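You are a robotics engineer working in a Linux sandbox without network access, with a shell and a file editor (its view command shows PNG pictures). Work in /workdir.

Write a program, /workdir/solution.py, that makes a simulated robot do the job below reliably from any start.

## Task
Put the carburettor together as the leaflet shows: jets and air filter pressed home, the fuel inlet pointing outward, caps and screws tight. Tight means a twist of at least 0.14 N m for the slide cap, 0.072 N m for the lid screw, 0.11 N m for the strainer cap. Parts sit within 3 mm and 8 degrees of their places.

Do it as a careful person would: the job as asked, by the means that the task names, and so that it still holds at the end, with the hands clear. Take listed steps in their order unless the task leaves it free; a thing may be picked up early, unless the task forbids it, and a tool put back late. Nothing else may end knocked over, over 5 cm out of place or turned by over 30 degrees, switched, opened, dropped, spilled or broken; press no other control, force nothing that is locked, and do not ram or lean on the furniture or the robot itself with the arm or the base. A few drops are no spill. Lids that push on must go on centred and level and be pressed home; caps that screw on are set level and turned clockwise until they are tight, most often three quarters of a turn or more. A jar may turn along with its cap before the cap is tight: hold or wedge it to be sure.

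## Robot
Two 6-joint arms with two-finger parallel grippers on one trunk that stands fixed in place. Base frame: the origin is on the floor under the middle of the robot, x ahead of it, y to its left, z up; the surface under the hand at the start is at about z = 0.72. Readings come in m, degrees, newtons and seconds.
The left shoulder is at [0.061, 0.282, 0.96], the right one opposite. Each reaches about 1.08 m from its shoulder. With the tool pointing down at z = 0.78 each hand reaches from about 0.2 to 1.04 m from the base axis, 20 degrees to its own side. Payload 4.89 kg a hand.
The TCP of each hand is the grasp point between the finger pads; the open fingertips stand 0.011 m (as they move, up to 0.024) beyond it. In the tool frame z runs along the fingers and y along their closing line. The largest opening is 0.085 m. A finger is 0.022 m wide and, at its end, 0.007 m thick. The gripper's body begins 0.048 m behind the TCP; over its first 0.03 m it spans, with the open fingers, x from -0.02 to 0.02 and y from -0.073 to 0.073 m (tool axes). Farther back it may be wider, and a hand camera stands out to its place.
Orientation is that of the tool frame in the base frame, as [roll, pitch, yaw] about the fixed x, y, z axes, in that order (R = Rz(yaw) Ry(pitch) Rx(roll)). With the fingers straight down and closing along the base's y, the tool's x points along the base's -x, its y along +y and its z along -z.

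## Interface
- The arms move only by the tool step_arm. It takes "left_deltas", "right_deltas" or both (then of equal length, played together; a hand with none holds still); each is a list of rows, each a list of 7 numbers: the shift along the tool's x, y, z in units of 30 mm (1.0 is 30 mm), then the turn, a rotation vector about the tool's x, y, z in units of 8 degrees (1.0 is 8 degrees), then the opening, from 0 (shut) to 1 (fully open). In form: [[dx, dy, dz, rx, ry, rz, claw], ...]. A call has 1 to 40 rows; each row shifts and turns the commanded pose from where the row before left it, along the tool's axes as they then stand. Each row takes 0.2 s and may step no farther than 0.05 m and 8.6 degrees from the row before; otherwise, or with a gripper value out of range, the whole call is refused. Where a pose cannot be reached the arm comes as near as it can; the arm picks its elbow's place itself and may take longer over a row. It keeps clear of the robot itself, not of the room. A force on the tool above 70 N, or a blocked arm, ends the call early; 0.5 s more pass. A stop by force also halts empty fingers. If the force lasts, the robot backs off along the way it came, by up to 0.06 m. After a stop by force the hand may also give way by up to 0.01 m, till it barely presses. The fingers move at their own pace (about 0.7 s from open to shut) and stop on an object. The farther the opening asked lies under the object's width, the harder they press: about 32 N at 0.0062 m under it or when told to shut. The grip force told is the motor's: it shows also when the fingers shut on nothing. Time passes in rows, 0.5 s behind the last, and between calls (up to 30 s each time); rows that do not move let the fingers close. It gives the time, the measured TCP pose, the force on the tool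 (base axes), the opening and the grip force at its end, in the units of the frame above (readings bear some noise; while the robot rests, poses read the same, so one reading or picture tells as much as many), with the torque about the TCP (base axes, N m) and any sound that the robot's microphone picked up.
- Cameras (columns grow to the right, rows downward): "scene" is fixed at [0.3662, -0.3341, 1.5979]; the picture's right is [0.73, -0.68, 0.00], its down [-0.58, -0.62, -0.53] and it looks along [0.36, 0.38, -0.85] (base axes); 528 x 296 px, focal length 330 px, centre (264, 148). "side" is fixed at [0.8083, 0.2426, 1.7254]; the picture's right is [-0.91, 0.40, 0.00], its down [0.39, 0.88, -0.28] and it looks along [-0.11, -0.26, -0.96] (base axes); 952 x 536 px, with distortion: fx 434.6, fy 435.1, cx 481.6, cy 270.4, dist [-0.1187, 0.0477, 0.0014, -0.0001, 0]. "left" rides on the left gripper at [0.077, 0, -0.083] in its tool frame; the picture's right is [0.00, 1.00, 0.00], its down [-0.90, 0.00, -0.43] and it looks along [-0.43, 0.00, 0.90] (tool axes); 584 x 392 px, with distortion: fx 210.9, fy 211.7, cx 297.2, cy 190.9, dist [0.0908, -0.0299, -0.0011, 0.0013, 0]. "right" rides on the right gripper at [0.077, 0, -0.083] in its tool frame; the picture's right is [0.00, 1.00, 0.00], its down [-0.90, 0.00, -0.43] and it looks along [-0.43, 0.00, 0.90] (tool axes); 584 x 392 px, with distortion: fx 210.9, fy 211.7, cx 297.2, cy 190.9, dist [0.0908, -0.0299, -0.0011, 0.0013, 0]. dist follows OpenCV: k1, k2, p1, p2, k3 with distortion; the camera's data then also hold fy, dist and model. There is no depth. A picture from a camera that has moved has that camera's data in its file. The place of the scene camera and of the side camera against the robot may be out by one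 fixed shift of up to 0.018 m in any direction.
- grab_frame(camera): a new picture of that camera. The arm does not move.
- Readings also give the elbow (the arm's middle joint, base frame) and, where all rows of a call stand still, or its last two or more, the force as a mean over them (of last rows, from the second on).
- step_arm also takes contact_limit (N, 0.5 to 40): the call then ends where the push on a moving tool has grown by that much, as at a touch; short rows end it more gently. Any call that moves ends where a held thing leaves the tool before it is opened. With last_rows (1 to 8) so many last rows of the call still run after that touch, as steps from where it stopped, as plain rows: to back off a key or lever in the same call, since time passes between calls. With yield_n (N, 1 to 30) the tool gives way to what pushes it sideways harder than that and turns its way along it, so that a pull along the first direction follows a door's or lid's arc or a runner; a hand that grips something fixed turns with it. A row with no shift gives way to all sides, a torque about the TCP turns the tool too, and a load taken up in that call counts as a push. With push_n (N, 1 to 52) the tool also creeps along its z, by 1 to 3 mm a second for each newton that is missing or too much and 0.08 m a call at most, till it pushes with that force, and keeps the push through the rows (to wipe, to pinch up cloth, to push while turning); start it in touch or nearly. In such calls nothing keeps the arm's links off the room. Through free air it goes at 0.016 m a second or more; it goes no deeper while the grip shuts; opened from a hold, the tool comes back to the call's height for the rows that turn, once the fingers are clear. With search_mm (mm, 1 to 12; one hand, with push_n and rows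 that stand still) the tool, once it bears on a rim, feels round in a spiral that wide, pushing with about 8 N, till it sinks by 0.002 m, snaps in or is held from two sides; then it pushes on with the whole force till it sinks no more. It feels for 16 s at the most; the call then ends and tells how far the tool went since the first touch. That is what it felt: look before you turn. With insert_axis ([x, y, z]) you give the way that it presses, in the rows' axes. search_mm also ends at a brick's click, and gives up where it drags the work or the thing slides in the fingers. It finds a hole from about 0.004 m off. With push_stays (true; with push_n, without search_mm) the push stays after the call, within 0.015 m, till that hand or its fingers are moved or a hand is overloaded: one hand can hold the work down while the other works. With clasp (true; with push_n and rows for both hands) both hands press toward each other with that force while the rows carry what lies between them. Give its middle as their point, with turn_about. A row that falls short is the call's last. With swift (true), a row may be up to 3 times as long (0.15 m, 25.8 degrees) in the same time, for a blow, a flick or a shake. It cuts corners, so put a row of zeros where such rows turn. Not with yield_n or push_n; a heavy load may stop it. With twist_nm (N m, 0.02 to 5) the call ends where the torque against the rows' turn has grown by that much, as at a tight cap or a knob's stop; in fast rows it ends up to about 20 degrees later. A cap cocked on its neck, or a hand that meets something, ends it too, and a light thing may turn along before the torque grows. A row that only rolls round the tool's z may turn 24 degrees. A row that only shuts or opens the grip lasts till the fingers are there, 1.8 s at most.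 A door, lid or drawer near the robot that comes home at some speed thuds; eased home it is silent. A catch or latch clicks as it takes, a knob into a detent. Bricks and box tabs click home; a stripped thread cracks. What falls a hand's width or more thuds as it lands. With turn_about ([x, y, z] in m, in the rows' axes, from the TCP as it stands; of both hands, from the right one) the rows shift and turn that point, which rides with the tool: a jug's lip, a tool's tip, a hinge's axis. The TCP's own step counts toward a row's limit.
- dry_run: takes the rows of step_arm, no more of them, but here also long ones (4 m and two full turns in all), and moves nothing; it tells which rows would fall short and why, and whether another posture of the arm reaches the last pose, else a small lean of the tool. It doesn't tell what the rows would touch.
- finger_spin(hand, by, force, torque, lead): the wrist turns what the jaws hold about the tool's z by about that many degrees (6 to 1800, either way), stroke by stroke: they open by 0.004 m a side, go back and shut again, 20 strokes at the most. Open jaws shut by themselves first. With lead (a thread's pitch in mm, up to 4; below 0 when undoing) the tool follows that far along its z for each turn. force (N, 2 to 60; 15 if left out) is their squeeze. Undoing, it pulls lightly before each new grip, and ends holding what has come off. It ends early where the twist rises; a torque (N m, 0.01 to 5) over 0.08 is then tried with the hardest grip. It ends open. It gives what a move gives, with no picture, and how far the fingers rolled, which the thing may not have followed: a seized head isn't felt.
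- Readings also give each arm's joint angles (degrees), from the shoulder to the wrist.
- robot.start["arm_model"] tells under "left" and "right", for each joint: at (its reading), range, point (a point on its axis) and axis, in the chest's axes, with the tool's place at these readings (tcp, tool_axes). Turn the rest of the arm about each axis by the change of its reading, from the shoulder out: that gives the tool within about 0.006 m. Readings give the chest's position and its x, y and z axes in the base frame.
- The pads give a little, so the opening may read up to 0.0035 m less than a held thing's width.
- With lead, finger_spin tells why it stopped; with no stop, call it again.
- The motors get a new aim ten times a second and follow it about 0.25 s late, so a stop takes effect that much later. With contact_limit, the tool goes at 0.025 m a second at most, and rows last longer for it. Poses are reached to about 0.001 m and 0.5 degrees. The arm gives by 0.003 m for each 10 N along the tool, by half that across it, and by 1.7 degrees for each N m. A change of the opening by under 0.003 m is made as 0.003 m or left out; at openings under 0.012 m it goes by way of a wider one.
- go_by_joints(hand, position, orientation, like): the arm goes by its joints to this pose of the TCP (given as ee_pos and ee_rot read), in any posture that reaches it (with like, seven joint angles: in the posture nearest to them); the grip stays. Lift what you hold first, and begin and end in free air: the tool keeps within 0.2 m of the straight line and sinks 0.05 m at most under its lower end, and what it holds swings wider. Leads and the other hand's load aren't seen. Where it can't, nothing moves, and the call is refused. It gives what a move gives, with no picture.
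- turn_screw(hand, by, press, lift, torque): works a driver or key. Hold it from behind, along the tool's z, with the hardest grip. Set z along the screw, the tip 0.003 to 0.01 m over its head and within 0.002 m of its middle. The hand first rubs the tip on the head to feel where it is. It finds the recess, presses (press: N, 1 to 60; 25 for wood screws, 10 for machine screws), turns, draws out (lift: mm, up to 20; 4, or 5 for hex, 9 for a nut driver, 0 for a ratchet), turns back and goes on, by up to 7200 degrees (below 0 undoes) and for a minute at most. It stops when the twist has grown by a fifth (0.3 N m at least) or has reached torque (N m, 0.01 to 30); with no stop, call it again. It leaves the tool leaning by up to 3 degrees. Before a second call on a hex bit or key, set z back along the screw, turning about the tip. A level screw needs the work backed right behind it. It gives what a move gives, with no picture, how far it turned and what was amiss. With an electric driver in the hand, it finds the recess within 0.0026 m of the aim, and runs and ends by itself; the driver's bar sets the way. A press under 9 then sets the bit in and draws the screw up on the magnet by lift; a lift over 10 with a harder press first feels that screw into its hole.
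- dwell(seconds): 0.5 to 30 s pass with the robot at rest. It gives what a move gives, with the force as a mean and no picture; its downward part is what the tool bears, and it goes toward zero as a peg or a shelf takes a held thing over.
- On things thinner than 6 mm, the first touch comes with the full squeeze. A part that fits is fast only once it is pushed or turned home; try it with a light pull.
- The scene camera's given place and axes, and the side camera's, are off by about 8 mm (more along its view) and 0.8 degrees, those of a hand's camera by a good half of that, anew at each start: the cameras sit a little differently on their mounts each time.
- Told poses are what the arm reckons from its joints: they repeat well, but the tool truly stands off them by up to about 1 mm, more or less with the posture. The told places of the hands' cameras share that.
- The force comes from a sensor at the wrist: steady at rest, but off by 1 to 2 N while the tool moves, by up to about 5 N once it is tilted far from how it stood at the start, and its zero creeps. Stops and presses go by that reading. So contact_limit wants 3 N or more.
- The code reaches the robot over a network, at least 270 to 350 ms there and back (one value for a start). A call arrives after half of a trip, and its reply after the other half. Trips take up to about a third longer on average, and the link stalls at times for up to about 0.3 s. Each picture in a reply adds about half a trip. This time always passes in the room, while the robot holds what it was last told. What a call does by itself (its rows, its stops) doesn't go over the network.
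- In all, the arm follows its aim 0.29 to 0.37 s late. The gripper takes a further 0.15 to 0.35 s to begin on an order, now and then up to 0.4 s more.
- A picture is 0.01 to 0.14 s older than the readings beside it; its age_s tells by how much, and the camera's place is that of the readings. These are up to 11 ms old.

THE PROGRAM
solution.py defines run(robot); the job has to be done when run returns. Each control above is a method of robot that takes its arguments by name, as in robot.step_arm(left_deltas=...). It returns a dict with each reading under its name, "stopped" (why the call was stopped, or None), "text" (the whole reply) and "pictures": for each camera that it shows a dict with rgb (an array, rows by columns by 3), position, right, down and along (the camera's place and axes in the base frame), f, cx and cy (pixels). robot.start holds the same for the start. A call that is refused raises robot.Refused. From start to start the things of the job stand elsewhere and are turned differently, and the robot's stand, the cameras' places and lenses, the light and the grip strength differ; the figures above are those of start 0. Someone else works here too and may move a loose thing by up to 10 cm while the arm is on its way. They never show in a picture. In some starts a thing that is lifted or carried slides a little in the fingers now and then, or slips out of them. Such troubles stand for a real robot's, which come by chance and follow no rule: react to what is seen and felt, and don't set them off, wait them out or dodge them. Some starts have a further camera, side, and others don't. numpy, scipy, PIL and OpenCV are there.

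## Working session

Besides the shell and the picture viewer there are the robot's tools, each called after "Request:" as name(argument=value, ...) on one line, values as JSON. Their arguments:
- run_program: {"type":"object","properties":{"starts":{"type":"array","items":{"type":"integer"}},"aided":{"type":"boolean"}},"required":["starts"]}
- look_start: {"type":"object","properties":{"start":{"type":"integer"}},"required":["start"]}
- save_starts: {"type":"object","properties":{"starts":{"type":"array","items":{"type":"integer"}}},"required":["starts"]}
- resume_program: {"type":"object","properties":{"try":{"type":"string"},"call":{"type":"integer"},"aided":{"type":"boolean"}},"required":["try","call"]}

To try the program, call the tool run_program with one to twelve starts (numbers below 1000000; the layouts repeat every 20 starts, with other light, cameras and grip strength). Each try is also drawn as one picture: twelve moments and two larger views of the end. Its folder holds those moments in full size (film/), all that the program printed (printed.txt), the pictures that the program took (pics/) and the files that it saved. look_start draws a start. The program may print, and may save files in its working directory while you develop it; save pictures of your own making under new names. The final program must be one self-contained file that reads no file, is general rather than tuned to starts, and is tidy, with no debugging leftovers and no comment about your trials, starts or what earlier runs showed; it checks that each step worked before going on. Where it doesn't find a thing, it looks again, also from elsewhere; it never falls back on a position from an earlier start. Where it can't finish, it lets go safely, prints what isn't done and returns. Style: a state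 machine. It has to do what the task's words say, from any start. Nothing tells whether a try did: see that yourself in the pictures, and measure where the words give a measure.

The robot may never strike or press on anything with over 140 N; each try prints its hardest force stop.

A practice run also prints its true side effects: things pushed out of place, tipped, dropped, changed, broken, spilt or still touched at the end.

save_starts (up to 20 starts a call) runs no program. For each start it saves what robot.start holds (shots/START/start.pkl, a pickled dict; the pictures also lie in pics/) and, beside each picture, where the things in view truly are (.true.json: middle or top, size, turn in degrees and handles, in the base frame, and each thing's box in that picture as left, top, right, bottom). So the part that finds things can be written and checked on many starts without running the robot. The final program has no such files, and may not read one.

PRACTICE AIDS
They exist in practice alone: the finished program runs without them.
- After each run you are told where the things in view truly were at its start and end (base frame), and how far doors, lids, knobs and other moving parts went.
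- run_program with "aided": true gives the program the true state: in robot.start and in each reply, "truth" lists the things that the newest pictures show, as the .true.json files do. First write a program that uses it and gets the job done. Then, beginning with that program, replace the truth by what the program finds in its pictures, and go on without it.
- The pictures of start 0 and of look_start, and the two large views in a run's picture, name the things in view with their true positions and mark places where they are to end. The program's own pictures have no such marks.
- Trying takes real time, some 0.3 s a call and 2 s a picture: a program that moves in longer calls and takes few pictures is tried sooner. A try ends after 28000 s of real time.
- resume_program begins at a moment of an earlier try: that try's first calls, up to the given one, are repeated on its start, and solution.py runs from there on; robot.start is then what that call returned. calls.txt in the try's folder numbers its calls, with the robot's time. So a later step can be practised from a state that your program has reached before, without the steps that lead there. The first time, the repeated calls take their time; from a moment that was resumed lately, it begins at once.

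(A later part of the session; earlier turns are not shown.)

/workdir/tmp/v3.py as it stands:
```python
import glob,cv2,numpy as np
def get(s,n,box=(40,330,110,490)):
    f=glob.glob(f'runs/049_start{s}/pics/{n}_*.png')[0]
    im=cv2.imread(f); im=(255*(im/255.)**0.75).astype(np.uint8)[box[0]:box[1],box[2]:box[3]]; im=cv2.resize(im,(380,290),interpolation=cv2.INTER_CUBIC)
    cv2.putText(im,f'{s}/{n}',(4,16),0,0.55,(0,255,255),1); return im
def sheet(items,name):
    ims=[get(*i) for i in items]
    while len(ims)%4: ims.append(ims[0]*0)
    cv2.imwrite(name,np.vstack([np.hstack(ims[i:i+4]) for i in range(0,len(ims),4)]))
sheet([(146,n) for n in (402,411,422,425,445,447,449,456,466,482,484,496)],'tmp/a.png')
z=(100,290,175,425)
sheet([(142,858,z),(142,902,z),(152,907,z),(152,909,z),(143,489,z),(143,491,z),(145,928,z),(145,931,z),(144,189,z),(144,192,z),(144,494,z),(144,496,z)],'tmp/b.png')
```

View /workdir/tmp/a.png

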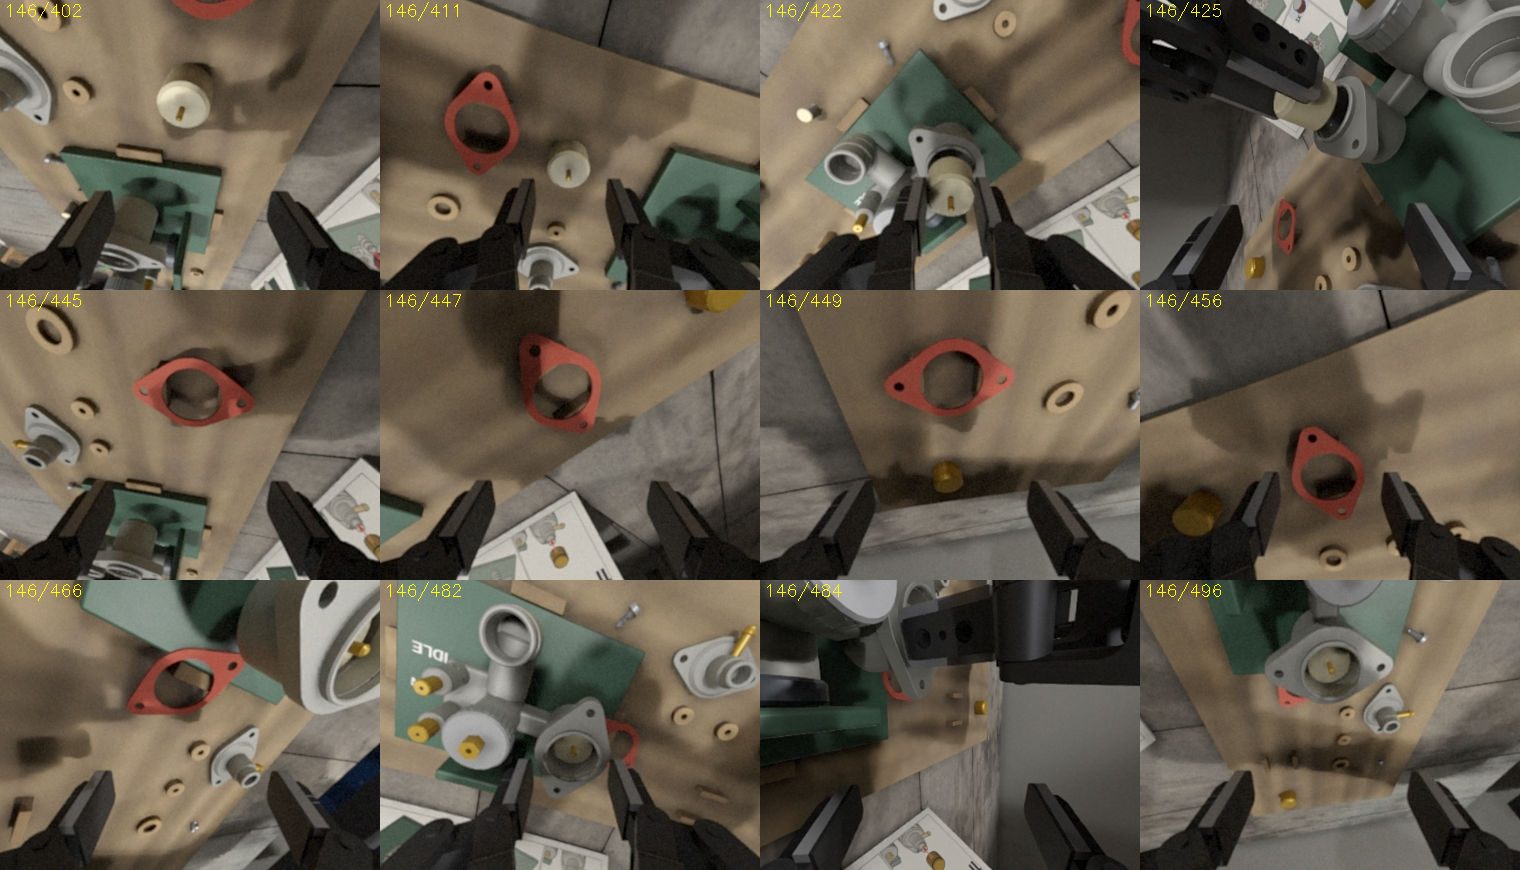

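View /workdir/tmp/b.png

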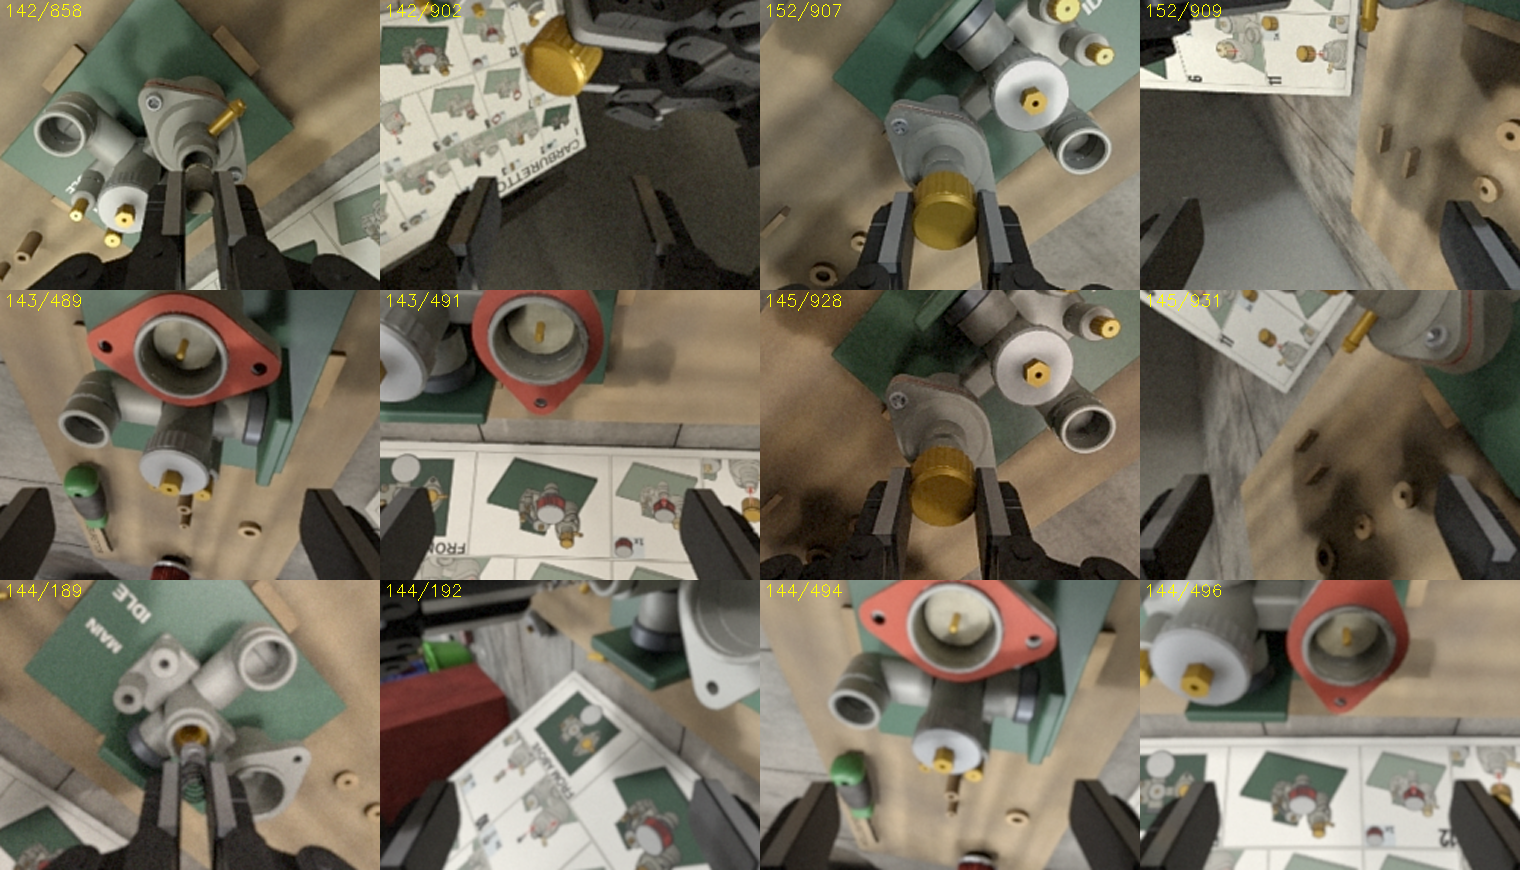

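```bash
cd /workdir && cat >> tmp/v3.py <<'E'
sheet([(145,890,z),(145,892,(40,250,160,435)),(145,931,(0,200,165,427)),(145,998),(144,1055),(144,1065),(144,1071),(144,1092)],'tmp/a.png')
E
python3 tmp/v3.py; cmp solution.py runs/049_start140/solution.py && echo "solution.py is the tested file"
```

```text
solution.py is the tested file
```

View /workdir/tmp/a.png

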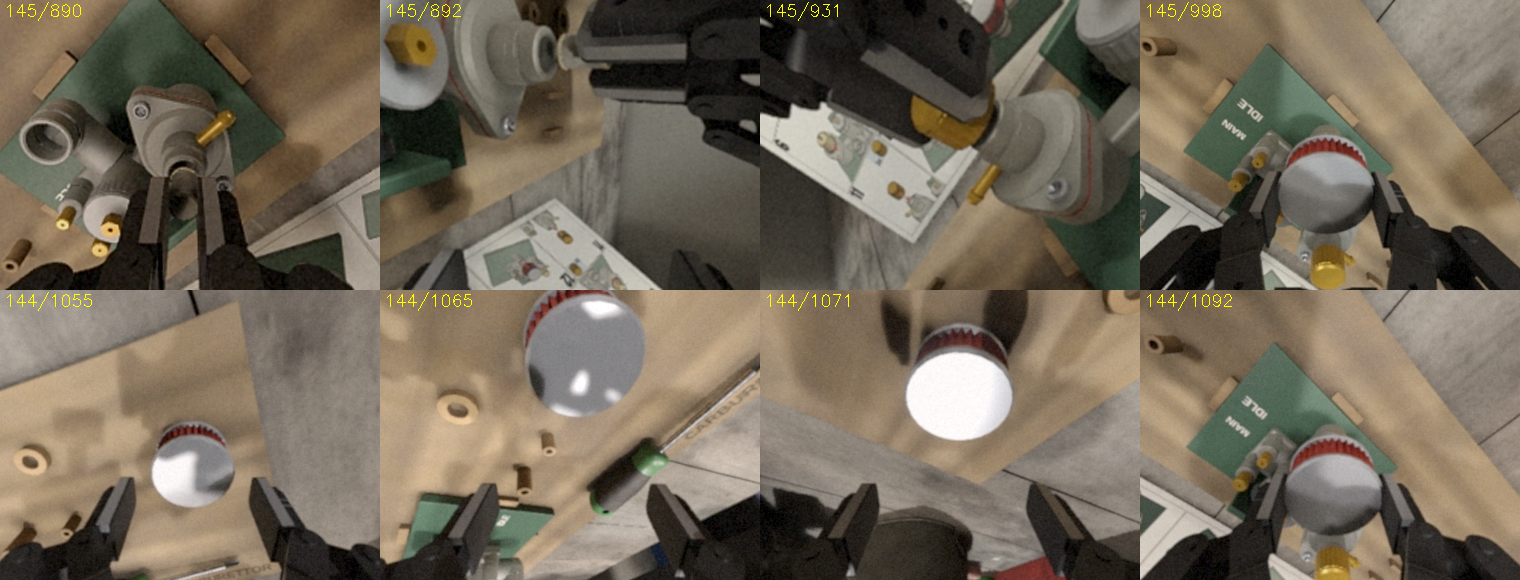

